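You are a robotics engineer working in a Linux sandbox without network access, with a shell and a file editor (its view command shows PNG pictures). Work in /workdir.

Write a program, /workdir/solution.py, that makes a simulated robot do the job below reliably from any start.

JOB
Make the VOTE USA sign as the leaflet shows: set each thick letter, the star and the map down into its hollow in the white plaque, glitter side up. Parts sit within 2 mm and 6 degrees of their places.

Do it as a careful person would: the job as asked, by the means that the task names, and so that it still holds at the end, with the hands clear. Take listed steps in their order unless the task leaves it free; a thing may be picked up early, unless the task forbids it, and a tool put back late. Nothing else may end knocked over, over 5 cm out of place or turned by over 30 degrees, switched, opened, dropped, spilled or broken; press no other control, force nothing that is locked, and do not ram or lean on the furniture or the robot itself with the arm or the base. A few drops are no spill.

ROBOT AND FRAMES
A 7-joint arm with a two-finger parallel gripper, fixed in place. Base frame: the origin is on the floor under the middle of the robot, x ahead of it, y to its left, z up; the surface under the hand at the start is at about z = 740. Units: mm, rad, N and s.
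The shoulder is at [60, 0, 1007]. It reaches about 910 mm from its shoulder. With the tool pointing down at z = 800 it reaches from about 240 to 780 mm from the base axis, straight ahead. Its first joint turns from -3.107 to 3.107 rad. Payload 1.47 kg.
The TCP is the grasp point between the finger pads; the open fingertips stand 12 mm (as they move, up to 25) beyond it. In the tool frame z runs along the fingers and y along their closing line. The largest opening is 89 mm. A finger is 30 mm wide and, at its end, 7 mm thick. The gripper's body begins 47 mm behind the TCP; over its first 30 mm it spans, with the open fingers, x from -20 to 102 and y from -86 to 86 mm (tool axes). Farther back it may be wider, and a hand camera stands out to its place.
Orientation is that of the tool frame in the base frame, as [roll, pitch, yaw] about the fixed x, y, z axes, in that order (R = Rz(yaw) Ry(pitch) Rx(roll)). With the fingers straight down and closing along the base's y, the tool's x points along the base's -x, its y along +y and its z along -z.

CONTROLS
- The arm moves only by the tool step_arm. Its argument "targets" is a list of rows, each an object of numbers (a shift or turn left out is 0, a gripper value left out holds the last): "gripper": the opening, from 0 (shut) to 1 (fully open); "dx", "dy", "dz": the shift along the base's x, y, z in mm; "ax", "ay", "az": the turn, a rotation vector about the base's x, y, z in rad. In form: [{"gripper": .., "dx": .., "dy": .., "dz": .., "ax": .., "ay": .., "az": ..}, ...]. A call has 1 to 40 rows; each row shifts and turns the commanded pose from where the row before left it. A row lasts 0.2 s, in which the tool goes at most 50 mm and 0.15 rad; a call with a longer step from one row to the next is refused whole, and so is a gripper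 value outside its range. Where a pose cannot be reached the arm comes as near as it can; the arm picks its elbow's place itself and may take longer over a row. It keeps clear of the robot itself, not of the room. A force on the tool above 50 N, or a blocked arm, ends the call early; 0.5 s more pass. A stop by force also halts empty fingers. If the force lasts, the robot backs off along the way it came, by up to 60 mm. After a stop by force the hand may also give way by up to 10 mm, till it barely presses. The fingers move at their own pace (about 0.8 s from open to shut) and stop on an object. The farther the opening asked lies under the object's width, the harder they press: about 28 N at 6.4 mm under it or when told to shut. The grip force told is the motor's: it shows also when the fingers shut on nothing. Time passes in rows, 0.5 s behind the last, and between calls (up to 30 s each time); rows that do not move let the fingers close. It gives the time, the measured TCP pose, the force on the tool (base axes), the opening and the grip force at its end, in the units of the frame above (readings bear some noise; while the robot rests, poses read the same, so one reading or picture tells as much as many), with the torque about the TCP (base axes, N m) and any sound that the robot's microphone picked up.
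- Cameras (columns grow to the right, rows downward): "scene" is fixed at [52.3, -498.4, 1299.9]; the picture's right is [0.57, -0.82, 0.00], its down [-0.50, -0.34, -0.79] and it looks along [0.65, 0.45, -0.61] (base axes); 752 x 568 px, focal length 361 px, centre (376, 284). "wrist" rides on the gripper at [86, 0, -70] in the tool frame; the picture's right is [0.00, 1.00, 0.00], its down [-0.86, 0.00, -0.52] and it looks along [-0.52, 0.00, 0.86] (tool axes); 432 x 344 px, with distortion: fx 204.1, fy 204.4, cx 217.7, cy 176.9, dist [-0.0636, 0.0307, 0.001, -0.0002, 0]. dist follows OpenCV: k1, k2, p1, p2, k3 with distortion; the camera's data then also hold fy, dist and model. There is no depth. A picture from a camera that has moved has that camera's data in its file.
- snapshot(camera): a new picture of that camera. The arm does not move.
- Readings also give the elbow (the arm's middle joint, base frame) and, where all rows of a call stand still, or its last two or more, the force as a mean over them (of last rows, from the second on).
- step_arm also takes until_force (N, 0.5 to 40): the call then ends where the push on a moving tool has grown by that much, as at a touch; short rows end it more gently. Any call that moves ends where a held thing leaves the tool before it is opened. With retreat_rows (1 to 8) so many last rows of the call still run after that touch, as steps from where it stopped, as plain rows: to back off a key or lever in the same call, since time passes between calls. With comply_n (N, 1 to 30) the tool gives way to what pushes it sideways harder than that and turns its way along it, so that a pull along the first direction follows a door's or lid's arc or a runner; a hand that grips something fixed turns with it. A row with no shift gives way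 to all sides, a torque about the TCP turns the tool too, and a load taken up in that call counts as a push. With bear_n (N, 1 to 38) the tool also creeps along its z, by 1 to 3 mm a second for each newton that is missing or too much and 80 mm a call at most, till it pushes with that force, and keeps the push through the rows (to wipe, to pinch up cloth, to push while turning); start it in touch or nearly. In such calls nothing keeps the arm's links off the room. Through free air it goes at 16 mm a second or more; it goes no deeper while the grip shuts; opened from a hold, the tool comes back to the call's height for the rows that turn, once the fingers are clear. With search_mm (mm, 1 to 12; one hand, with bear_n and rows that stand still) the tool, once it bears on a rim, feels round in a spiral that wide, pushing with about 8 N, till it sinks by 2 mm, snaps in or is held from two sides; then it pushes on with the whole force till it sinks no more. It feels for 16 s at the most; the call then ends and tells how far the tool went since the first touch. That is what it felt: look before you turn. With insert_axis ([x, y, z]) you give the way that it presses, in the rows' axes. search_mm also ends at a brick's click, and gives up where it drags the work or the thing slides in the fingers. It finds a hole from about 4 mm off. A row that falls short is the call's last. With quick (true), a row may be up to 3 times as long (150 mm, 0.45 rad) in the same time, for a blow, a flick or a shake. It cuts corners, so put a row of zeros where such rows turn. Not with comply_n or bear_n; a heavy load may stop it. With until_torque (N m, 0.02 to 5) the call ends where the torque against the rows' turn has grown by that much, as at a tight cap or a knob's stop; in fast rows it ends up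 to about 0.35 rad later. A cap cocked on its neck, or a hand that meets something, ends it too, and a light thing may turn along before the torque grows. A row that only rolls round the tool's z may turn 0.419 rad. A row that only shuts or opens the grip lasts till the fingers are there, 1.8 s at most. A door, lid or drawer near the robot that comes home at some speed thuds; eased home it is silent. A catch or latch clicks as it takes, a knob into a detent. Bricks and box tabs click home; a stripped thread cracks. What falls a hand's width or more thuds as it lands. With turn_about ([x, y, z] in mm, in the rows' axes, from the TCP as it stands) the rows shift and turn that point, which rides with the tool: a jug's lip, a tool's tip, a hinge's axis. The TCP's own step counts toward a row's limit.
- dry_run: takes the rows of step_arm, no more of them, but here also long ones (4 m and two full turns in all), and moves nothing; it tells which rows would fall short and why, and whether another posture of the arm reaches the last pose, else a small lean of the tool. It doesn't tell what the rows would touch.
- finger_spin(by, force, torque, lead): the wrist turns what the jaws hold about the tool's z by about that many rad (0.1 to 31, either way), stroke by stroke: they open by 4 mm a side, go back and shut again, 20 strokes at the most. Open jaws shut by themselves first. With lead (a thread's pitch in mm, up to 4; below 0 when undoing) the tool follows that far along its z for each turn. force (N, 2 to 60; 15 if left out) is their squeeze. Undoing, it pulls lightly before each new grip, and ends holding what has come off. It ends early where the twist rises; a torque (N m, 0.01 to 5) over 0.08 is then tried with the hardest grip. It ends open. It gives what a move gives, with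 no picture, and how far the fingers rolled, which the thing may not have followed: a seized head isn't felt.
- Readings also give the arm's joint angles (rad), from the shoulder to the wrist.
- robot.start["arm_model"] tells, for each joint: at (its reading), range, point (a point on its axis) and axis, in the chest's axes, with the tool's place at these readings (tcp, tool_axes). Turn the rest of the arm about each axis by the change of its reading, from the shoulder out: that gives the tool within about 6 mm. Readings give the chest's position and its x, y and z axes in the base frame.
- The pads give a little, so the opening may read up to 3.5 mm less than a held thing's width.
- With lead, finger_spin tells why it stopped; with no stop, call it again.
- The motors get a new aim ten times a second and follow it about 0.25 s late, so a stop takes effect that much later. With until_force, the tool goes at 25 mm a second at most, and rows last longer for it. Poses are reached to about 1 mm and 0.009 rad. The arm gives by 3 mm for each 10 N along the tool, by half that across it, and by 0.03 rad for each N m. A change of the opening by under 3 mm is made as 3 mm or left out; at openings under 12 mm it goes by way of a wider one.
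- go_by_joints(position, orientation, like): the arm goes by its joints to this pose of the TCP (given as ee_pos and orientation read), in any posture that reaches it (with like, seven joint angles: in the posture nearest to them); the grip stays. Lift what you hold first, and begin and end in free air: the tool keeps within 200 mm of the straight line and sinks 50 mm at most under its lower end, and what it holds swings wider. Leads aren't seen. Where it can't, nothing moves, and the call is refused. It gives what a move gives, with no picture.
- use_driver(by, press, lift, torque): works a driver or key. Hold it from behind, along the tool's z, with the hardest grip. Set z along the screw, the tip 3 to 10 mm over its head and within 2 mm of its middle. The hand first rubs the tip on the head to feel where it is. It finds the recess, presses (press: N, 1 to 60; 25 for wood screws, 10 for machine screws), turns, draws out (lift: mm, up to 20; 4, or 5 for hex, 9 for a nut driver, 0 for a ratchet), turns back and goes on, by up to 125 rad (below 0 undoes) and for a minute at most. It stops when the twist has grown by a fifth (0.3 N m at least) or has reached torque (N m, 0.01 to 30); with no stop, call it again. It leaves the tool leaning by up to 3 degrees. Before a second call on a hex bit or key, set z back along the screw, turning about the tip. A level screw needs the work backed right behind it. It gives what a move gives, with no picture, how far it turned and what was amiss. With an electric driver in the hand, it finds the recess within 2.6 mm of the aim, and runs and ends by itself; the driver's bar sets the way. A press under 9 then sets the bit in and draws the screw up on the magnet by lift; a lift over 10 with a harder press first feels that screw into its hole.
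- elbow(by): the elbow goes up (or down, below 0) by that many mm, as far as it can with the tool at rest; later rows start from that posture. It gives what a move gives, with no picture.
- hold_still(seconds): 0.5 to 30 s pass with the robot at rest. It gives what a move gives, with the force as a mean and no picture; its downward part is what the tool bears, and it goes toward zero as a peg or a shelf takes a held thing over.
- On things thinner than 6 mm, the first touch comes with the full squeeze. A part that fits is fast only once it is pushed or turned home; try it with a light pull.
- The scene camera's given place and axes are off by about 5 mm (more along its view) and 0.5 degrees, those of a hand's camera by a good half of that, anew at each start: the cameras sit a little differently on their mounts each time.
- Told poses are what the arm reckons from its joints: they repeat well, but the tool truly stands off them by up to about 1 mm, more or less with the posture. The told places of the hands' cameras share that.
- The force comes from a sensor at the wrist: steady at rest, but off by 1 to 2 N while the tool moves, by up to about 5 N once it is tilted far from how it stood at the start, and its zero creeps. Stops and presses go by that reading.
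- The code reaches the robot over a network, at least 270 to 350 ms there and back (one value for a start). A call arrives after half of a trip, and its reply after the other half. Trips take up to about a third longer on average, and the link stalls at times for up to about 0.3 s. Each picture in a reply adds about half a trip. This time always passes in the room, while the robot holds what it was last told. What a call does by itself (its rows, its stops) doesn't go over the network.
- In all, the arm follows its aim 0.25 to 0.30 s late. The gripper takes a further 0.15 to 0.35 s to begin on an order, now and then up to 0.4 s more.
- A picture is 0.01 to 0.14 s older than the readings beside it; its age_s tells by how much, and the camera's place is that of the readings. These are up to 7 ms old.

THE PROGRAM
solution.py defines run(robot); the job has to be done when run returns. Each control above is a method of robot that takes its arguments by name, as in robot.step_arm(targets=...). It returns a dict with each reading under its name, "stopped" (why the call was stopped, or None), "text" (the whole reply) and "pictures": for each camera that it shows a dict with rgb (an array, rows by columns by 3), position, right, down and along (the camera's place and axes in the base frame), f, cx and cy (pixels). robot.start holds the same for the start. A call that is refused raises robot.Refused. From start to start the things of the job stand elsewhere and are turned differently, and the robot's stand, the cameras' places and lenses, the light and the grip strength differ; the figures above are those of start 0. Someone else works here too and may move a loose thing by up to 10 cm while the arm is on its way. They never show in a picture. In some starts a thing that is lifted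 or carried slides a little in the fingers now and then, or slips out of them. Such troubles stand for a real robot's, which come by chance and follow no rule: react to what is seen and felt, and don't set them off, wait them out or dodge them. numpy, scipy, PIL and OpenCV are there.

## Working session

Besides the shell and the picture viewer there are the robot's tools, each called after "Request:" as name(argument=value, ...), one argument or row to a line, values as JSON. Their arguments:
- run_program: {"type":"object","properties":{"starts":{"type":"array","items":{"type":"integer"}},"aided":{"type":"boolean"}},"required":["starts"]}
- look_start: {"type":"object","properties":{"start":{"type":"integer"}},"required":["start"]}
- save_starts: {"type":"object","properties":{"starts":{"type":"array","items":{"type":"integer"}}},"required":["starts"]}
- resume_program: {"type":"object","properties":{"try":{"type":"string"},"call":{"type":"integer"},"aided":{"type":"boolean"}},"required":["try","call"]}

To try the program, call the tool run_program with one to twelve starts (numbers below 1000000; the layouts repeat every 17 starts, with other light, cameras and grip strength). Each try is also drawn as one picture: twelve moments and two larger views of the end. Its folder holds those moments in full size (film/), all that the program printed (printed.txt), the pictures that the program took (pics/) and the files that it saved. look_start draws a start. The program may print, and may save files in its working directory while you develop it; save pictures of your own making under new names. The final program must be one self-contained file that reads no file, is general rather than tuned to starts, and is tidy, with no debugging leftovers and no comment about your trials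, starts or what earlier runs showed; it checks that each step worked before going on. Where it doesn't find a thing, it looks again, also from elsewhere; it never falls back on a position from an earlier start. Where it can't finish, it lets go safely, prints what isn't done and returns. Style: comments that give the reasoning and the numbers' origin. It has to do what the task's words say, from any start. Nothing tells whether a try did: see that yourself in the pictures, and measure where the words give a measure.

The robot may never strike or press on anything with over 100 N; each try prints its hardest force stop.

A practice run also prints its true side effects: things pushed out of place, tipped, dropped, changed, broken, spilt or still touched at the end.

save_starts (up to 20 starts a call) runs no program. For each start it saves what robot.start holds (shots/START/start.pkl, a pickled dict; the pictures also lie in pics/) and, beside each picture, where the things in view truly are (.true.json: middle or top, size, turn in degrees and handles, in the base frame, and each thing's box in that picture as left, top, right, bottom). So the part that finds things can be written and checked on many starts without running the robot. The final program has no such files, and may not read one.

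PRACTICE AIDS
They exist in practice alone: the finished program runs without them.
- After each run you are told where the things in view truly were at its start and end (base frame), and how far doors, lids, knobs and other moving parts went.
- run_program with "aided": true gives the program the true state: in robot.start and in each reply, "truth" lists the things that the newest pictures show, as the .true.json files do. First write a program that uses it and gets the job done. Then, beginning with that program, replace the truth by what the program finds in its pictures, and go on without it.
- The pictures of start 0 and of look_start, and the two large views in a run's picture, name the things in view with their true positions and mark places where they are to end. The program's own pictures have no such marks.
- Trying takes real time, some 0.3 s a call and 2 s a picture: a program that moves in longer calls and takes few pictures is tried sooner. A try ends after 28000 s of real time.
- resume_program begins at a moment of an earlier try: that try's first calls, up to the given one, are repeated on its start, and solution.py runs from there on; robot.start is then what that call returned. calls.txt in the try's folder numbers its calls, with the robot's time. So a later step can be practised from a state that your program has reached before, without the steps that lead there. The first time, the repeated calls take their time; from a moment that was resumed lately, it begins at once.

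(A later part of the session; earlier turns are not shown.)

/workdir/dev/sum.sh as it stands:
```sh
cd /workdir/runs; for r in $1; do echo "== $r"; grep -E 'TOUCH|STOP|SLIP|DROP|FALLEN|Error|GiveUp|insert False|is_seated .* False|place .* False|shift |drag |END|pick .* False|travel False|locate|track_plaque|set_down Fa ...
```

Request:
run_program(
  starts=[523,540,557,528,519,520,525,526,516,512,513,514],
)

```text
start 523: the program ran to its end; ended at 1101 s after 629 calls; force stops 0; side effects: none; picture: runs/051_start523/film.png
truly, at the start (base frame, mm): sign plaque middle [457.0, 338.0, 749.0], turned -44.0 degrees; thick v letter middle [614.0, 59.0, 748.0], turned -89.0 degrees; thick o letter middle [487.0, 144.0, 748.0], turned 173.0 degrees; thick t letter middle [558.0, 198.0, 748.0], turned 50.0 degrees; thick e letter middle [697.0, 71.0, 748.0], turned -28.0 degrees; thick u letter middle [558.0, 108.0, 748.0], turned -41.0 degrees; thick s letter middle [337.0, 250.0, 748.0], turned -176.0 degrees; thick red star middle [780.0, 123.0, 748.0], turned -17.0 degrees; thick glitter map inlay middle [648.0, 172.0, 748.0], turned 4.0 degrees
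truly, at the end (base frame, mm): sign plaque middle [457.0, 338.0, 749.0], turned -44.0 degrees; thick v letter middle [409.0, 430.0, 760.0], turned -44.0 degrees; thick o letter middle [445.0, 394.0, 760.0], turned -105.0 degrees; thick t letter middle [480.0, 360.0, 760.0], turned -44.0 degrees; thick e letter middle [511.0, 330.0, 760.0], turned -44.0 degrees; thick u letter middle [366.0, 382.0, 760.0], turned -45.0 degrees; thick s letter middle [397.0, 353.0, 760.0], turned -45.0 degrees; thick a letter middle [432.0, 319.0, 760.0], turned -45.0 degrees; thick red star middle [545.0, 292.0, 760.0], turned 172.0 degrees; thick glitter map inlay middle [489.0, 263.0, 760.0], turned -44.0 degrees; sign leaflet middle [631.0, 429.0, 873.0], turned -45.0 degrees; thumb nut middle [141.0, 482.0, 746.0], turned -45.0 degrees; clamp frame middle [188.0, 597.0, 757.0], turned -43.0 degrees; frame rest middle [188.0, 597.0, 746.0], turned -45.0 degrees; thumb nut middle [86.0, 508.0, 746.0], turned -45.0 degrees; thumb nut middle [59.0, 564.0, 746.0], turned -45.0 degrees
All nine parts sit in their hollows.

start 540: the program ran to its end; ended at 957 s after 556 calls; force stops 0; side effects: none; picture: runs/051_start540/film.png
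truly, at the start (base frame, mm): sign plaque middle [457.0, 339.0, 749.0], turned -44.0 degrees; thick v letter middle [614.0, 59.0, 748.0], turned -89.0 degrees; thick o letter middle [487.0, 144.0, 748.0], turned 173.0 degrees; thick t letter middle [557.0, 198.0, 748.0], turned 50.0 degrees; thick e letter middle [697.0, 71.0, 748.0], turned -28.0 degrees; thick u letter middle [558.0, 108.0, 748.0], turned -40.0 degrees; thick s letter middle [337.0, 250.0, 748.0], turned -176.0 degrees; thick a letter middle [845.0, 244.0, 748.0], turned 6.0 degrees; thick red star middle [780.0, 123.0, 748.0], turned -17.0 degrees; thick glitter map inlay middle [648.0, 173.0, 748.0], turned 4.0 degrees
truly, at the end (base frame, mm): sign plaque middle [457.0, 339.0, 749.0], turned -44.0 degrees; thick v letter middle [409.0, 430.0, 760.0], turned -45.0 degrees; thick o letter middle [445.0, 395.0, 760.0], turned -92.0 degrees; thick t letter middle [480.0, 361.0, 760.0], turned -44.0 degrees; thick e letter middle [511.0, 331.0, 760.0], turned -44.0 degrees; thick u letter middle [365.0, 383.0, 760.0], turned -44.0 degrees; thick s letter middle [396.0, 353.0, 760.0], turned -45.0 degrees; thick a letter middle [432.0, 319.0, 760.0], turned -45.0 degrees; thick red star middle [545.0, 292.0, 760.0], turned 172.0 degrees; thick glitter map inlay middle [489.0, 263.0, 760.0], turned -44.0 degrees; sign leaflet middle [631.0, 429.0, 873.0], turned -45.0 degrees; thumb nut middle [141.0, 482.0, 746.0], turned -45.0 degrees; clamp frame middle [187.0, 598.0, 757.0], turned -43.0 degrees; frame rest middle [187.0, 598.0, 746.0], turned -45.0 degrees; thumb nut middle [86.0, 508.0, 746.0], turned -45.0 degrees; thumb nut middle [59.0, 564.0, 746.0], turned -45.0 degrees
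All nine parts sit in their hollows.

start 557: the program ran to its end; ended at 736 s after 421 calls; force stops 0; side effects: none; picture: runs/051_start557/film.png
truly, at the start (base frame, mm): sign plaque middle [457.0, 338.0, 749.0], turned -44.0 degrees; thick v letter middle [614.0, 59.0, 748.0], turned -89.0 degrees; thick o letter middle [487.0, 144.0, 748.0], turned 173.0 degrees; thick t letter middle [558.0, 198.0, 748.0], turned 50.0 degrees; thick e letter middle [697.0, 71.0, 748.0], turned -28.0 degrees; thick u letter middle [558.0, 108.0, 748.0], turned -41.0 degrees; thick s letter middle [337.0, 250.0, 748.0], turned -176.0 degrees; thick a letter middle [845.0, 244.0, 748.0], turned 6.0 degrees; thick red star middle [780.0, 123.0, 748.0], turned -17.0 degrees; thick glitter map inlay middle [648.0, 172.0, 748.0], turned 4.0 degrees; sign leaflet middle [631.0, 429.0, 873.0], turned -45.0 degrees
truly, at the end (base frame, mm): sign plaque middle [457.0, 338.0, 749.0], turned -44.0 degrees; thick v letter middle [409.0, 430.0, 760.0], turned -44.0 degrees; thick o letter middle [445.0, 394.0, 760.0], turned 9.0 degrees; thick t letter middle [480.0, 360.0, 760.0], turned -44.0 degrees; thick e letter middle [510.0, 331.0, 760.0], turned -44.0 degrees; thick u letter middle [366.0, 383.0, 760.0], turned -44.0 degrees; thick s letter middle [396.0, 352.0, 760.0], turned -45.0 degrees; thick a letter middle [431.0, 319.0, 760.0], turned -43.0 degrees; thick red star middle [545.0, 292.0, 760.0], turned 172.0 degrees; thick glitter map inlay middle [488.0, 263.0, 760.0], turned -44.0 degrees; sign leaflet middle [631.0, 429.0, 873.0], turned -45.0 degrees; thumb nut middle [141.0, 482.0, 746.0], turned -45.0 degrees; clamp frame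 middle [188.0, 597.0, 757.0], turned -43.0 degrees; frame rest middle [188.0, 597.0, 746.0], turned -45.0 degrees; thumb nut middle [86.0, 508.0, 746.0], turned -45.0 degrees; thumb nut middle [59.0, 564.0, 746.0], turned -45.0 degrees
All nine parts sit in their hollows.

start 528: the program ran to its end; ended at 790 s after 450 calls; force stops 0; side effects: none; picture: runs/051_start528/film.png
truly, at the start (base frame, mm): sign plaque middle [480.0, 309.0, 749.0], turned -47.0 degrees; thick v letter middle [547.0, 81.0, 748.0], turned 54.0 degrees; thick o letter middle [657.0, -28.0, 748.0], turned -129.0 degrees; thick t letter middle [872.0, 191.0, 748.0], turned 52.0 degrees; thick e letter middle [411.0, 125.0, 748.0], turned 26.0 degrees; thick u letter middle [646.0, -104.0, 748.0], turned 44.0 degrees; thick s letter middle [731.0, 15.0, 748.0], turned -61.0 degrees; thick a letter middle [482.0, 138.0, 748.0], turned 146.0 degrees; thick red star middle [796.0, 140.0, 748.0], turned 85.0 degrees; thick glitter map inlay middle [650.0, 150.0, 748.0], turned -25.0 degrees; sign leaflet middle [672.0, 382.0, 873.0], turned -45.0 degrees
truly, at the end (base frame, mm): sign plaque middle [480.0, 309.0, 749.0], turned -47.0 degrees; thick v letter middle [437.0, 403.0, 760.0], turned -47.0 degrees; thick o letter middle [471.0, 365.0, 760.0], turned -56.0 degrees; thick t letter middle [506.0, 330.0, 760.0], turned -47.0 degrees; thick e letter middle [534.0, 299.0, 760.0], turned -47.0 degrees; thick u letter middle [391.0, 357.0, 760.0], turned -47.0 degrees; thick s letter middle [421.0, 326.0, 760.0], turned -47.0 degrees; thick a letter middle [455.0, 290.0, 760.0], turned -47.0 degrees; thick red star middle [568.0, 259.0, 760.0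], turned 169.0 degrees; thick glitter map inlay middle [509.0, 232.0, 760.0], turned -46.0 degrees; sign leaflet middle [672.0, 382.0, 873.0], turned -45.0 degrees; thumb nut middle [176.0, 446.0, 746.0], turned -45.0 degrees; clamp frame middle [223.0, 562.0, 757.0], turned -43.0 degrees; frame rest middle [223.0, 562.0, 746.0], turned -45.0 degrees; thumb nut middle [121.0, 473.0, 746.0], turned -45.0 degrees; thumb nut middle [94.0, 528.0, 746.0], turned -45.0 degrees
All nine parts sit in their hollows.

start 519: the program ran to its end; ended at 711 s after 418 calls; force stops 0; side effects: none; picture: runs/051_start519/film.png
truly, at the start (base frame, mm): sign plaque middle [463.0, 365.0, 749.0], turned -31.0 degrees; thick v letter middle [787.0, 33.0, 748.0], turned 108.0 degrees; thick o letter middle [643.0, 12.0, 748.0], turned -6.0 degrees; thick t letter middle [866.0, 123.0, 748.0], turned 27.0 degrees; thick e letter middle [575.0, 64.0, 748.0], turned -122.0 degrees; thick u letter middle [660.0, 217.0, 748.0], turned 142.0 degrees; thick s letter middle [470.0, 163.0, 748.0], turned 120.0 degrees; thick a letter middle [633.0, 149.0, 748.0], turned -101.0 degrees; thick red star middle [716.0, 91.0, 748.0], turned -129.0 degrees; thick glitter map inlay middle [757.0, 163.0, 748.0], turned -49.0 degrees
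truly, at the end (base frame, mm): sign plaque middle [463.0, 365.0, 749.0], turned -31.0 degrees; thick v letter middle [395.0, 443.0, 760.0], turned -30.0 degrees; thick o letter middle [439.0, 417.0, 760.0], turned -7.0 degrees; thick t letter middle [481.0, 392.0, 760.0], turned -31.0 degrees; thick e letter middle [517.0, 369.0, 760.0], turned -31.0 degrees; thick u letter middle [363.0, 387.0, 760.0], turned -31.0 degrees; thick s letter middle [401.0, 365.0, 760.0], turned 149.0 degrees; thick a letter middle [443.0, 340.0, 760.0], turned -30.0 degrees; thick red star middle [561.0, 344.0, 760.0], turned -31.0 degrees; thick glitter map inlay middle [511.0, 298.0, 760.0], turned -31.0 degrees; thumb nut middle [212.0, 481.0, 746.0], turned -45.0 degrees; clamp frame middle [258.0, 597.0, 757.0], turned -43.0 degrees; frame rest middle [258.0, 597.0, 746.0], turned -45.0 degrees; thumb nut middle [156.0, 508.0, 746.0], turned -45.0 degrees; sign leaflet middle [731.0, 395.0, 873.0], turned -44.0 degrees; thumb nut middle [130.0, 564.0, 746.0], turned -45.0 degrees
All nine parts sit in their hollows.

start 520: the program ran to its end; ended at 685 s after 401 calls; force stops 0; side effects: none; picture: runs/051_start520/film.png
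truly, at the start (base frame, mm): sign plaque middle [368.0, 403.0, 749.0], turned -45.0 degrees; thick v letter middle [627.0, 88.0, 748.0], turned 129.0 degrees; thick o letter middle [370.0, 199.0, 748.0], turned -16.0 degrees; thick t letter middle [512.0, 228.0, 748.0], turned 122.0 degrees; thick e letter middle [539.0, 2.0, 748.0], turned -13.0 degrees; thick u letter middle [603.0, 202.0, 748.0], turned -151.0 degrees; thick s letter middle [482.0, 164.0, 748.0], turned 17.0 degrees; thick a letter middle [764.0, 311.0, 748.0], turned -38.0 degrees; thick red star middle [684.0, 169.0, 748.0], turned 30.0 degrees; thick glitter map inlay middle [560.0, 119.0, 748.0], turned -120.0 degrees; door middle [192.0, -475.0, 999.0], turned to 0.0 degrees (shut 0.0, open 100.0)
truly, at the end (base frame, mm): sign plaque middle [368.0, 403.0, 749.0], turned -45.0 degrees; thick v letter middle [321.0, 495.0, 760.0], turned -45.0 degrees; thick o letter middle [357.0, 459.0, 760.0], turned 59.0 degrees; thick t letter middle [392.0, 424.0, 760.0], turned -45.0 degrees; thick e letter middle [422.0, 394.0, 760.0], turned -45.0 degrees; thick u letter middle [277.0, 448.0, 760.0], turned -45.0 degrees; thick s letter middle [307.0, 418.0, 760.0], turned 135.0 degrees; thick a letter middle [342.0, 383.0, 760.0], turned -45.0 degrees; thick red star middle [458.0, 356.0, 760.0], turned -117.0 degrees; thick glitter map inlay middle [399.0, 326.0, 760.0], turned -44.0 degrees; sign leaflet middle [566.0, 488.0, 873.0], turned -45.0 degrees; thumb nut middle [70.0, 552.0, 746.0], turned -45.0 degrees; clamp frame middle [117.0, 668.0, 757.0], turned -43.0 degrees; frame rest middle [117.0, 668.0, 746.0], turned -45.0 degrees; thumb nut middle [15.0, 579.0, 746.0], turned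 -45.0 degrees; thumb nut middle [-12.0, 634.0, 746.0], turned -45.0 degrees
truly, parts that move: door turns from 0 (shut) to 100 (open) degrees: 0 at the start, 0 to 0 on the way, 0 at the end
All nine parts sit in their hollows.

start 525: the program ran to its end; ended at 690 s after 397 calls; force stops 0; side effects: none; picture: runs/051_start525/film.png
truly, at the start (base frame, mm): sign plaque middle [497.0, 342.0, 749.0], turned -43.0 degrees; thick v letter middle [804.0, 70.0, 748.0], turned 99.0 degrees; thick o letter middle [650.0, 40.0, 748.0], turned -9.0 degrees; thick t letter middle [696.0, 211.0, 748.0], turned -59.0 degrees; thick e letter middle [469.0, 159.0, 748.0], turned 29.0 degrees; thick u letter middle [709.0, 0.0, 748.0], turned -130.0 degrees; thick s letter middle [606.0, 171.0, 748.0], turned -35.0 degrees; thick a letter middle [552.0, 102.0, 748.0], turned -145.0 degrees; thick red star middle [727.0, 106.0, 748.0], turned -85.0 degrees; thick glitter map inlay middle [866.0, 129.0, 748.0], turned 44.0 degrees; thumb nut middle [212.0, 481.0, 746.0], turned -45.0 degrees; thumb nut middle [156.0, 508.0, 746.0], turned -45.0 degrees; clamp frame middle [258.0, 597.0, 757.0], turned -43.0 degrees; frame rest middle [258.0, 597.0, 746.0], turned -45.0 degrees
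truly, at the end (base frame, mm): sign plaque middle [497.0, 342.0, 749.0], turned -43.0 degrees; thick v letter middle [447.0, 432.0, 760.0], turned -43.0 degrees; thick o letter middle [485.0, 398.0, 760.0], turned 158.0 degrees; thick t letter middle [521.0, 364.0, 760.0], turned -43.0 degrees; thick e letter middle [551.0, 336.0, 760.0], turned -43.0 degrees; thick u letter middle [405.0, 384.0, 760.0], turned -43.0 degrees; thick s letter middle [437.0, 355.0, 760.0], turned -44.0 degrees; thick a letter middle [473.0, 321.0, 760.0], turned -42.0 degrees; thick red star middle [589.0, 302.0, 760.0], turned -42.0 degrees; thick glitter map inlay middle [532.0, 268.0, 760.0], turned -43.0 degrees; sign leaflet middle [725.0, 404.0, 873.0], turned -44.0 degrees; thumb nut middle [212.0, 481.0, 746.0], turned -45.0 degrees; clamp frame middle [258.0, 597.0, 757.0], turned -43.0 degrees; frame rest middle [258.0, 597.0, 746.0], turned -45.0 degrees; thumb nut middle [156.0, 508.0, 746.0], turned -45.0 degrees; thumb nut middle [130.0, 564.0, 746.0], turned -45.0 degrees
All nine parts sit in their hollows.

start 526: the program ran to its end; ended at 765 s after 441 calls; force stops 0; side effects: none; picture: runs/051_start526/film.png
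truly, at the start (base frame, mm): sign plaque middle [349.0, 386.0, 749.0], turned -64.0 degrees; thick v letter middle [546.0, 72.0, 748.0], turned 118.0 degrees; thick o letter middle [687.0, 182.0, 748.0], turned 112.0 degrees; thick t letter middle [425.0, 167.0, 748.0], turned -95.0 degrees; thick u letter middle [466.0, 114.0, 748.0], turned 178.0 degrees; thick s letter middle [575.0, 217.0, 748.0], turned 26.0 degrees; thick a letter middle [634.0, 137.0, 748.0], turned 144.0 degrees; thick red star middle [517.0, 7.0, 748.0], turned 124.0 degrees; thick glitter map inlay middle [481.0, 238.0, 748.0], turned 56.0 degrees
truly, at the end (base frame, mm): sign plaque middle [349.0, 386.0, 749.0], turned -64.0 degrees; thick v letter middle [335.0, 489.0, 760.0], turned -64.0 degrees; thick o letter middle [357.0, 443.0, 760.0], turned -102.0 degrees; thick t letter middle [379.0, 399.0, 760.0], turned -63.0 degrees; thick e letter middle [398.0, 361.0, 760.0], turned -63.0 degrees; thick u letter middle [278.0, 459.0, 760.0], turned -64.0 degrees; thick s letter middle [297.0, 419.0, 760.0], turned 116.0 degrees; thick a letter middle [318.0, 375.0, 760.0], turned -64.0 degrees; thick red star middle [421.0, 315.0, 760.0], turned -64.0 degrees; thick glitter map inlay middle [354.0, 304.0, 760.0], turned -63.0 degrees; sign leaflet middle [570.0, 479.0, 873.0], turned -45.0 degrees; thumb nut middle [70.0, 552.0, 746.0], turned -45.0 degrees; clamp frame middle [117.0, 668.0, 757.0], turned -43.0 degrees; frame rest middle [117.0, 668.0, 746.0], turned -45.0 degrees; thumb nut middle [15.0, 579.0, 746.0], turned -45.0 degrees; thumb nut middle [-12.0, 634.0, 746.0], turned -45.0 degrees
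All nine parts sit in their hollows.

start 516: the program ran to its end; ended at 938 s after 561 calls; force stops 0; side effects: none; picture: runs/051_start516/film.png
truly, at the start (base frame, mm): sign plaque middle [413.0, 354.0, 749.0], turned 37.0 degrees; thick v letter middle [534.0, 233.0, 748.0], turned -107.0 degrees; thick o letter middle [728.0, 18.0, 748.0], turned -73.0 degrees; thick t letter middle [615.0, 166.0, 748.0], turned -148.0 degrees; thick e letter middle [589.0, 87.0, 748.0], turned 10.0 degrees; thick u letter middle [596.0, 272.0, 748.0], turned 161.0 degrees; thick s letter middle [839.0, 165.0, 748.0], turned 125.0 degrees; thick a letter middle [464.0, 153.0, 748.0], turned 164.0 degrees; thick red star middle [769.0, 143.0, 748.0], turned -50.0 degrees; thick glitter map inlay middle [686.0, 127.0, 748.0], turned -56.0 degrees; thumb nut middle [212.0, 481.0, 746.0], turned -45.0 degrees; thumb nut middle [156.0, 508.0, 746.0], turned -45.0 degrees; clamp frame middle [258.0, 597.0, 757.0], turned -43.0 degrees; thumb nut middle [130.0, 564.0, 746.0], turned -45.0 degrees
truly, at the end (base frame, mm): sign plaque middle [413.0, 354.0, 749.0], turned 37.0 degrees; thick v letter middle [316.0, 321.0, 760.0], turned 38.0 degrees; thick o letter middle [356.0, 351.0, 760.0], turned -155.0 degrees; thick t letter middle [396.0, 380.0, 760.0], turned 37.0 degrees; thick e letter middle [429.0, 407.0, 760.0], turned 38.0 degrees; thick u letter middle [356.0, 270.0, 760.0], turned 37.0 degrees; thick s letter middle [390.0, 297.0, 760.0], turned 37.0 degrees; thick a letter middle [429.0, 326.0, 760.0], turned 38.0 degrees; thick red star middle [473.0, 437.0, 760.0], turned -35.0 degrees; thick glitter map inlay middle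 [493.0, 374.0, 760.0], turned 37.0 degrees; thumb nut middle [212.0, 481.0, 746.0], turned -45.0 degrees; thumb nut middle [156.0, 508.0, 746.0], turned -45.0 degrees; clamp frame middle [258.0, 597.0, 757.0], turned -43.0 degrees; frame rest middle [258.0, 597.0, 746.0], turned -45.0 degrees; thumb nut middle [130.0, 564.0, 746.0], turned -45.0 degrees; sign leaflet middle [708.0, 418.0, 873.0], turned -45.0 degrees
All nine parts sit in their hollows.

start 512: the program ran to its end; ended at 1198 s after 662 calls; force stops 0; side effects: none; picture: runs/051_start512/film.png
truly, at the start (base frame, mm): sign plaque middle [338.0, 474.0, 749.0], turned 117.0 degrees; thick v letter middle [818.0, 245.0, 748.0], turned -177.0 degrees; thick o letter middle [582.0, 44.0, 748.0], turned -161.0 degrees; thick t letter middle [747.0, 132.0, 748.0], turned -59.0 degrees; thick e letter middle [678.0, 100.0, 748.0], turned -44.0 degrees; thick u letter middle [466.0, 143.0, 748.0], turned 19.0 degrees; thick s letter middle [534.0, 288.0, 748.0], turned -17.0 degrees; thick a letter middle [396.0, 269.0, 748.0], turned 25.0 degrees; thick red star middle [660.0, 195.0, 748.0], turned 165.0 degrees; thick glitter map inlay middle [586.0, 146.0, 748.0], turned -46.0 degrees
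truly, at the end (base frame, mm): sign plaque middle [338.0, 474.0, 749.0], turned 117.0 degrees; thick v letter middle [354.0, 373.0, 760.0], turned 117.0 degrees; thick o letter middle [331.0, 418.0, 760.0], turned 14.0 degrees; thick t letter middle [308.0, 461.0, 760.0], turned 116.0 degrees; thick e letter middle [290.0, 499.0, 760.0], turned 118.0 degrees; thick u letter middle [410.0, 404.0, 760.0], turned 117.0 degrees; thick s letter middle [391.0, 442.0, 760.0], turned -63.0 degrees; thick a letter middle [368.0, 485.0, 760.0], turned 117.0 degrees; thick red star middle [269.0, 548.0, 760.0], turned -27.0 degrees; thick glitter map inlay middle [331.0, 556.0, 760.0], turned 117.0 degrees; sign leaflet middle [629.0, 499.0, 873.0], turned -45.0 degrees; thumb nut middle [141.0, 552.0, 746.0], turned -45.0 degrees; clamp frame middle [188.0, 668.0, 757.0], turned -43.0 degrees; frame rest middle [188.0, 668.0, 746.0], turned -45.0 degrees; thumb nut middle [86.0, 579.0, 746.0], turned -45.0 degrees
All nine parts sit in their hollows.

start 513: the program ran to its end; ended at 1679 s after 840 calls; force stops 0; side effects: none; picture: runs/051_start513/film.png
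truly, at the start (base frame, mm): sign plaque middle [327.0, 485.0, 749.0], turned -49.0 degrees; thick v letter middle [679.0, 193.0, 748.0], turned -15.0 degrees; thick o letter middle [506.0, 266.0, 748.0], turned -40.0 degrees; thick t letter middle [259.0, 381.0, 748.0], turned -168.0 degrees; thick e letter middle [552.0, 123.0, 748.0], turned 128.0 degrees; thick u letter middle [549.0, 326.0, 748.0], turned 12.0 degrees; thick s letter middle [459.0, 350.0, 748.0], turned 9.0 degrees; thick a letter middle [416.0, 256.0, 748.0], turned 3.0 degrees; thick red star middle [788.0, 315.0, 748.0], turned -167.0 degrees; thick glitter map inlay middle [572.0, 214.0, 748.0], turned -53.0 degrees; sign leaflet middle [604.0, 518.0, 873.0], turned -47.0 degrees
truly, at the end (base frame, mm): sign plaque middle [327.0, 485.0, 749.0], turned -49.0 degrees; thick v letter middle [288.0, 580.0, 760.0], turned -49.0 degrees; thick o letter middle [321.0, 542.0, 760.0], turned -134.0 degrees; thick t letter middle [353.0, 504.0, 760.0], turned -50.0 degrees; thick e letter middle [380.0, 472.0, 760.0], turned -49.0 degrees; thick u letter middle [240.0, 536.0, 760.0], turned -50.0 degrees; thick s letter middle [268.0, 504.0, 760.0], turned 130.0 degrees; thick a letter middle [300.0, 467.0, 760.0], turned -50.0 degrees; thick red star middle [411.0, 434.0, 760.0], turned 23.0 degrees; thick glitter map inlay middle [353.0, 406.0, 760.0], turned -49.0 degrees; sign leaflet middle [604.0, 518.0, 873.0], turned -47.0 degrees; thumb nut middle [70.0, 623.0, 746.0], turned -45.0 degrees; clamp frame middle [117.0, 739.0, 757.0], turned -43.0 degrees; frame rest middle [117.0, 739.0, 746.0], turned -45.0 degrees
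All nine parts sit in their hollows.

start 514: the program ran to its end; ended at 725 s after 433 calls; force stops 0; side effects: none; picture: runs/051_start514/film.png
truly, at the start (base frame, mm): sign plaque middle [294.0, 409.0, 749.0], turned -45.0 degrees; thick v letter middle [652.0, 171.0, 748.0], turned -132.0 degrees; thick o letter middle [364.0, 129.0, 748.0], turned -69.0 degrees; thick t letter middle [404.0, 227.0, 748.0], turned 68.0 degrees; thick e letter middle [503.0, 67.0, 748.0], turned -146.0 degrees; thick u letter middle [537.0, 233.0, 748.0], turned -34.0 degrees; thick s letter middle [169.0, 339.0, 748.0], turned -62.0 degrees; thick a letter middle [282.0, 230.0, 748.0], turned -19.0 degrees; thick red star middle [727.0, 290.0, 748.0], turned 73.0 degrees; thick glitter map inlay middle [497.0, 162.0, 748.0], turned -40.0 degrees
truly, at the end (base frame, mm): sign plaque middle [294.0, 409.0, 749.0], turned -45.0 degrees; thick v letter middle [248.0, 501.0, 760.0], turned -45.0 degrees; thick o letter middle [284.0, 465.0, 760.0], turned 157.0 degrees; thick t letter middle [319.0, 431.0, 760.0], turned -45.0 degrees; thick e letter middle [348.0, 401.0, 760.0], turned -45.0 degrees; thick u letter middle [204.0, 454.0, 760.0], turned -45.0 degrees; thick s letter middle [234.0, 423.0, 760.0], turned -45.0 degrees; thick a letter middle [269.0, 389.0, 760.0], turned -44.0 degrees; thick red star middle [385.0, 362.0, 760.0], turned -117.0 degrees; thick glitter map inlay middle [325.0, 333.0, 760.0], turned -45.0 degrees; sign leaflet middle [432.0, 531.0, 873.0], turned -46.0 degrees; thumb nut middle [-1.0, 552.0, 746.0], turned -45.0 degrees; clamp frame middle [46.0, 668.0, 757.0], turned -43.0 degrees; frame rest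 middle [46.0, 668.0, 746.0], turned -45.0 degrees; thumb nut middle [-56.0, 579.0, 746.0], turned -45.0 degrees; thumb nut middle [-83.0, 634.0, 746.0], turned -45.0 degrees
All nine parts sit in their hollows.
```

```bash
cd /workdir; sh dev/sum.sh '051_*' 30 | grep -v UNTWIST | cut -c1-230
```

```text
== 051_start512
   [shift V True] V:0 [pick O False] O:-0 
     394 STOP lower_to/insert/attempt [-1.13  0.25  0.89  0.    0.  ] [-0.4, 0.1, 0.4] 40.1 stopped in row 8: the force on the tool changed by as much as
   T:9 [insert False ] T:0 E:-0 
     591 STOP lower_to/insert/attempt [ 0.41 -0.38  2.11 -0.01  0.  ] [-0.3, 0.2, 0.7] 40.1 stopped in row 8: the force on the tool changed by as much as
   U:11 [insert False ] U:5 6 0 S:7 6 8 [insert False ] S:-0 A:-0 star:6 5 6 6 6 6 6 6 6 6 6 6 6 6 6 [insert False ] star:0 map:0 
    1198 END VOTEUSAstarmap 757.63 cpu 38.31
== 051_start513
[shift V True] V:6 6 6 6 6 6 0 
     310 SLIP O go/travel/insert [320.1  542.2  810.1   -0.86   0.  ] 31.9 stopped in row 18: the held thing left the tool; the commanded pose is now the
   [is_seated O False] 
     352 FALLEN O [] (337 521 765 y6 l0 s0.89)
   [retrieve O True] [rescue O True] 
     424 SLIP O go/travel/insert [319.9  543.   809.6    2.28   0.  ] 32.3 stopped in row 14: the held thing left the tool; the commanded pose is now the
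   [rescue O True] T:0 [pick E False] 
     567 SLIP E go/travel/insert [479.1  211.5  809.8    1.23   0.  ] 23.1 stopped in row 4: the held thing left the tool; the commanded pose is now the 
     596 FALLEN E []
     686 STOP lower_to/turn_up/fetch [-0.44  0.27  8.57  0.    0.  ] [-1.1, 1.1, 1.1] 16.0 stopped in row 36: the force on the tool changed by as much as
   [rescue E True] 
     714 FALLEN E []
     790 SLIP E go/travel/turn_up [485.9 238.  830.9  -0.    0. ] 0.0 stopped in row 7: the held thing left the tool; the commanded pose is now the measu
     817 FALLEN E []
     911 STOP lower_to/turn_up/fetch [0.96 0.67 6.97 0.01 0.  ] [-1.6, 1.2, 1.5] 39.9 stopped in row 36: the force on the tool changed by as much as was 
   [rescue E True] 
     938 FALLEN E []
    1030 STOP lower_to/turn_up/fetch [-0.04  0.67  8.87  0.01 -0.  ] [-1.5, 0.8, 1.8] 16.0 stopped in row 36: the force on the tool changed by as much as
   [rescue E True] 
    1060 FALLEN E []
    1143 STOP lower_to/turn_up/fetch [-3.57  0.98 29.47 -0.    0.  ] [-0.3, 0.2, 2.0] 16.0 stopped in row 25: the force on the tool changed by as much as
   [rescue E True] [rescue E True] E:0 U:6 1 S:0 A:1 [shift star False] [drag star True] star:6 0 map:-0 
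    1678 END VOTEUSAstarmap 757.83 cpu 225.67
== 051_start514
   [shift V True] V:0 O:0 T:0 E:0 U:-0 S:0 A:0 star:0 map:5 6 0 
     724 END VOTEUSAstarmap 758.23 cpu 34.71
== 051_start516
V:0 O:0 T:1 E:-0 U:0 [shift S True] S:0 A:6 6 -0 star:0 map:6 7 6 7 6 6 7 6 6 7 7 7 7 6 6 [insert False ] map:0 
     937 END VOTEUSAstarmap 757.63 cpu 38.63
== 051_start519
   [shift V True] V:6 7 6 6 7 6 0 O:0 [shift T True] T:1 E:6 0 U:0 S:0 A:0 star:0 map:-0 
     710 END VOTEUSAstarmap 757.93 cpu 33.97
== 051_start520
   V:1 O:-0 T:0 E:-0 U:-0 S:0 [shift A False] [drag A True] [pick A False] A:6 1 star:1 map:-0 
     685 END VOTEUSAstarmap 756.33 cpu 32.26
== 051_start523
     170 SLIP V go/travel/insert [470.2  317.2  809.9   -1.01   0.  ] 16.7 stopped in row 16: the held thing left the tool; the commanded pose is now the
     201 FALLEN V [] (490 263 759 y276 l0 s0.81)
   [retrieve V True] [rescue V True] V:5 0 
     328 SLIP O go/travel/insert [455.9  331.3  809.6   -0.06  -0.  ] 31.9 stopped in row 7: the held thing left the tool; the commanded pose is now the 
     354 FALLEN O [] (457 322 759 y6 l0 s0.88)
     377 SLIP O go/travel/set_down [445.1  294.3  831.5   -0.98  -0.  ] 6.5 stopped in row 5: the held thing left the tool; the commanded pose is now the
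     399 FALLEN O [] (453 311 759 y6 l0 s0.88)
   [retrieve O True] [rescue O True] O:0 T:-0 
     580 SLIP E lift_to/lift/pick [695.6   71.   810.7    2.65  -0.  ] 0.0 stopped in row 4: the held thing left the tool; the commanded pose is now the 
   [rescue E True] E:0 U:0 S:0 [shift A False] [drag A True] [shift A True] A:-0 star:0 map:5 0 
    1101 END VOTEUSAstarmap 757.83 cpu 67.66
== 051_start525
[shift V True] V:-0 O:0 T:1 E:-0 U:0 S:0 A:-0 star:-0 [shift map True] map:0 
     689 END VOTEUSAstarmap 758.33 cpu 33.04
== 051_start526
   V:0 O:0 T:-0 [shift E False] [drag E True] E:0 U:0 S:0 A:4 [insert False ] A:0 star:0 map:0 
     765 END VOTEUSAstarmap 757.63 cpu 32.88
== 051_start528
   V:6 6 0 O:0 [shift T False] [drag T True] [shift T True] T:0 E:-0 U:0 S:0 A:0 star:0 map:4 [insert False ] map:0 
     789 END VOTEUSAstarmap 758.03 cpu 34.06
== 051_start540
   V:0 [pick O False] O:1 
     330 SLIP T go/travel/insert [506.   307.5  810.3   -0.22  -0.  ] 28.7 stopped in row 6: the held thing left the tool; the commanded pose is now the 
     356 FALLEN T [] (512 292 760 y354 l0 s0.81)
   [retrieve T True] [rescue T True] T:0 E:0 U:0 S:-0 [shift A False] [drag A True] [shift A True] A:0 star:7 6 6 2 map:0 
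     957 END VOTEUSAstarmap 758.63 cpu 49.63
== 051_start557
   V:0 O:0 T:-0 E:0 U:0 S:0 [shift A False] [drag A True] [shift A True] A:2 star:0 map:0 
     736 END VOTEUSAstarmap 757.93 cpu 34.87
```

```bash
cd /workdir; sed -n '/^PARTS = /,/^STAR/p' dev/src/10_kit.py; cat dev/src/00_head.py; ls shots | head -3; cat shots/1000/pics/*wrist.true.json | head -c 1500
```

```text
PARTS = [
    Part("V", (-98.15, 32.05), mirrored("0.6,-5.5 1.3,-4.3 9.7,19.9 19.8,19.9 4.8,-20")),
    Part("O", (-47.1, 31.85), arc((0, 0), 21.4, 0, 355, 72), [arc((0, 0), 12.1, 0, 350, 36)], 24),
    Part("T", (1.97, 32.04), mirrored("17.1,20 17.1,10.9 5.6,10.9 4.7,10 4.7,-20")),
    Part("E", (43.78, 32.12), polygon(
        "-13.9,20 -13.9,-20 13.9,-20 13.9,-11.5 -4.4,-11.5 -4.4,-4.2 12.1,-4.2 12.1,4 -4.4,4 "
        "-4.4,11.4 13.9,11.4 13.9,20")),
    Part("U", (-96.12, -32.16), mirrored(
        "1.3,-10.8 3.6,-10.2 5.6,-9.1 6.8,-7.7 7.4,-5.4 7.4,20 16.5,20 16.5,-6.1 15.8,-9.5 "
        "14.4,-12.9 11.7,-16.1 9.3,-17.7 5.2,-19.3 1.6,-20.1")),
    Part("S", (-53.05, -32.12), polygon(
        "-8.6,19.4 -12.9,16.5 -14.6,14.4 -16.3,11 -16.1,6.1 -14.8,3.3 -11.5,-0.2 -9.6,-1.4 "
        "-5.8,-3.4 1.4,-4.5 4.2,-5.4 6.5,-6.9 7.1,-8.4 6.2,-10.2 4.6,-11.1 2.7,-11.6 -1.9,-11.6 "
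        "-4.8,-11.1 -7.6,-9.2 -8.8,-6.9 -16.7,-9.1 -15.8,-13 -14.2,-15.3 -11.6,-17.6 -8.8,-19 "
        "-5.3,-20 0.4,-20.6 3.9,-20.5 9.5,-18.9 12.6,-16.8 14.5,-14.3 16.3,-9.9 16.2,-6.3 14,-2.2 "
        "11.2,0.4 9,2 6,3.2 -4.2,5.7 -6.6,7.3 -7.2,9 -5.8,10.8 -4.1,11.6 -0.9,11.8 3,11.6 6.6,10.4 "
        "8.8,7.1 16.8,9.3 16,12.7 14,15.6 11.6,17.7 8.8,19.2 2.8,20.5 -3.3,20.6"), symmetry=2),
    Part("A", (-4.1, -32.08), mirrored("5,20 22.8,-20 12.6,-20 9.4,-12.2 8.2,-11.2"),
         [polygon("0,9.6 -5.5,-3.05 5.5,-3.05")]),
    # The star alone has its origin elsewhere, at its centre of symmetry.
    Part("star", (95.0, 29.88), np.vstack(
        [turned(polygon("0.8,23.1 0,23.6 -0.8,23.1 -6.7,9.25"), k * 2 * np.pi / 5) for k in range(5)]),
        symmetry=5, red=(-24, 24)),
    Part("map", (75.95, -31.97), polygon(
        "34.6,19.2 33,23.2 32,24 29.7,22.1 28.7,17.3 24.6,14.9 23.5,13 21.5,11.5 20.4,9.1 19.1,8.5 "
        "18,9.1 17.4,11 15.4,13.9 12.1,15.3 7.7,15.9 4.6,17.4 -0.8,17.7 -12.4,17 -23.5,17.5 "
        "-28.1,18.7 -32.9,17.6 -33.5,16.8 -34.8,4.5 -32.9,-3 -30.8,-7.3 -26.6,-11.6 -19.9,-14.8 "
        "-16.5,-15.2 -12,-15.1 -7.8,-18.7 -4.7,-19 -2.6,-20.4 -1.5,-22.7 -0.4,-23.5 2.3,-23.9 "
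        "3.4,-20.7 4.9,-19.1 7.6,-17.7 10.8,-17.9 14.2,-15.5 19,-14.9 20.3,-15.6 23.9,-21.4 "
        "25.9,-21.5 27.1,-20.7 26.9,-17 24.8,-12.8 24.4,-10.3 25.8,-7.4 29.8,-2.3 29.4,1.6 30,3.9 "
        "30,7.2 33.4,10.8 33.1,14"), red=(-12, 12)),
]
STAR = PARTS[-2]
"""Make the VOTE USA sign: set nine thick parts into their hollows in the white plaque.

The wrist camera is first calibrated on the plaque itself, and the table, the walls and the
standing leaflet are measured, because the hand has to work close to all of them. Then, in the
leaflet's order, each part is found, gripped by its sides, carried low to its hollow, set down by
touch, and felt to sit at the right height. A part that cannot be gripped that way where it lies
is first brought to a roomy spot. One that slips out of the fingers is looked for, taken off what
it fell on and, if need be, turned glitter side up again.

Units are mm, rad and N; poses on the table are [x, y, yaw] in the base frame.
"""
import collections
import contextlib
import copy
import functools
import itertools

import cv2
import numpy as np
from scipy import ndimage
from scipy.spatial.transform import Rotation

0
1
10
{"time_s": 0.0, "things": [{"name": "sign plaque", "centre": [421.0, -9.0, 749.0], "size": [260.0, 134.0, 18.0], "yaw": -93.0, "tilt": 0, "foot_top_z": [740.0, 758.0], "box": [297, 163, 443, 229]}, {"name": "thick v letter", "centre": [337.0, -350.0, 748.0], "size": [39.0, 40.0, 16.0], "yaw": -55.0, "tilt": 0, "foot_top_z": [740.0, 756.0], "box": [181, 146, 208, 175]}, {"name": "thick o letter", "centre": [361.0, -227.0, 748.0], "size": [43.0, 43.0, 16.0], "yaw": -86.0, "tilt": 0, "foot_top_z": [740.0, 756.0], "box": [250, 158, 276, 184]}, {"name": "thick t letter", "centre": [446.0, -281.0, 748.0], "size": [34.0, 40.0, 16.0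], "yaw": 133.0, "tilt": 0, "foot_top_z": [740.0, 756.0], "box": [218, 196, 239, 218]}, {"name": "thick e letter", "centre": [577.0, -365.0, 748.0], "size": [28.0, 40.0, 16.0], "yaw": 154.0, "tilt": 0, "foot_top_z": [740.0, 756.0], "box": [182, 244, 203, 262]}, {"name": "thick u letter", "centre": [453.0, -185.0, 748.0], "size": [33.0, 40.0, 16.0], "yaw": 122.0, "tilt": 0, "foot_top_z": [740.0, 756.0], "box": [267, 199, 290, 221]}, {"name": "thick s letter", "centre": [322.0, -426.0, 748.0], "size": [34.0, 41.0, 16.0], "yaw": -28.0, "tilt": 0, "foot_top_z": [740.0, 756.0], "box": [131, 137, 159, 163]}, {"name": "thick a letter", "centre": [294.0, -192.0, 748.0], "size": [45.0, 40.0, 16.0], "yaw": -107.0, "tilt": 0, "foot_top_z": [740.0, 756.0], "box": [280, 117, 310, 148]}, {"name": "thick red star", "centre": [489.0, -383.0, 748.0], "size": [45.0, 43.0, 1
```

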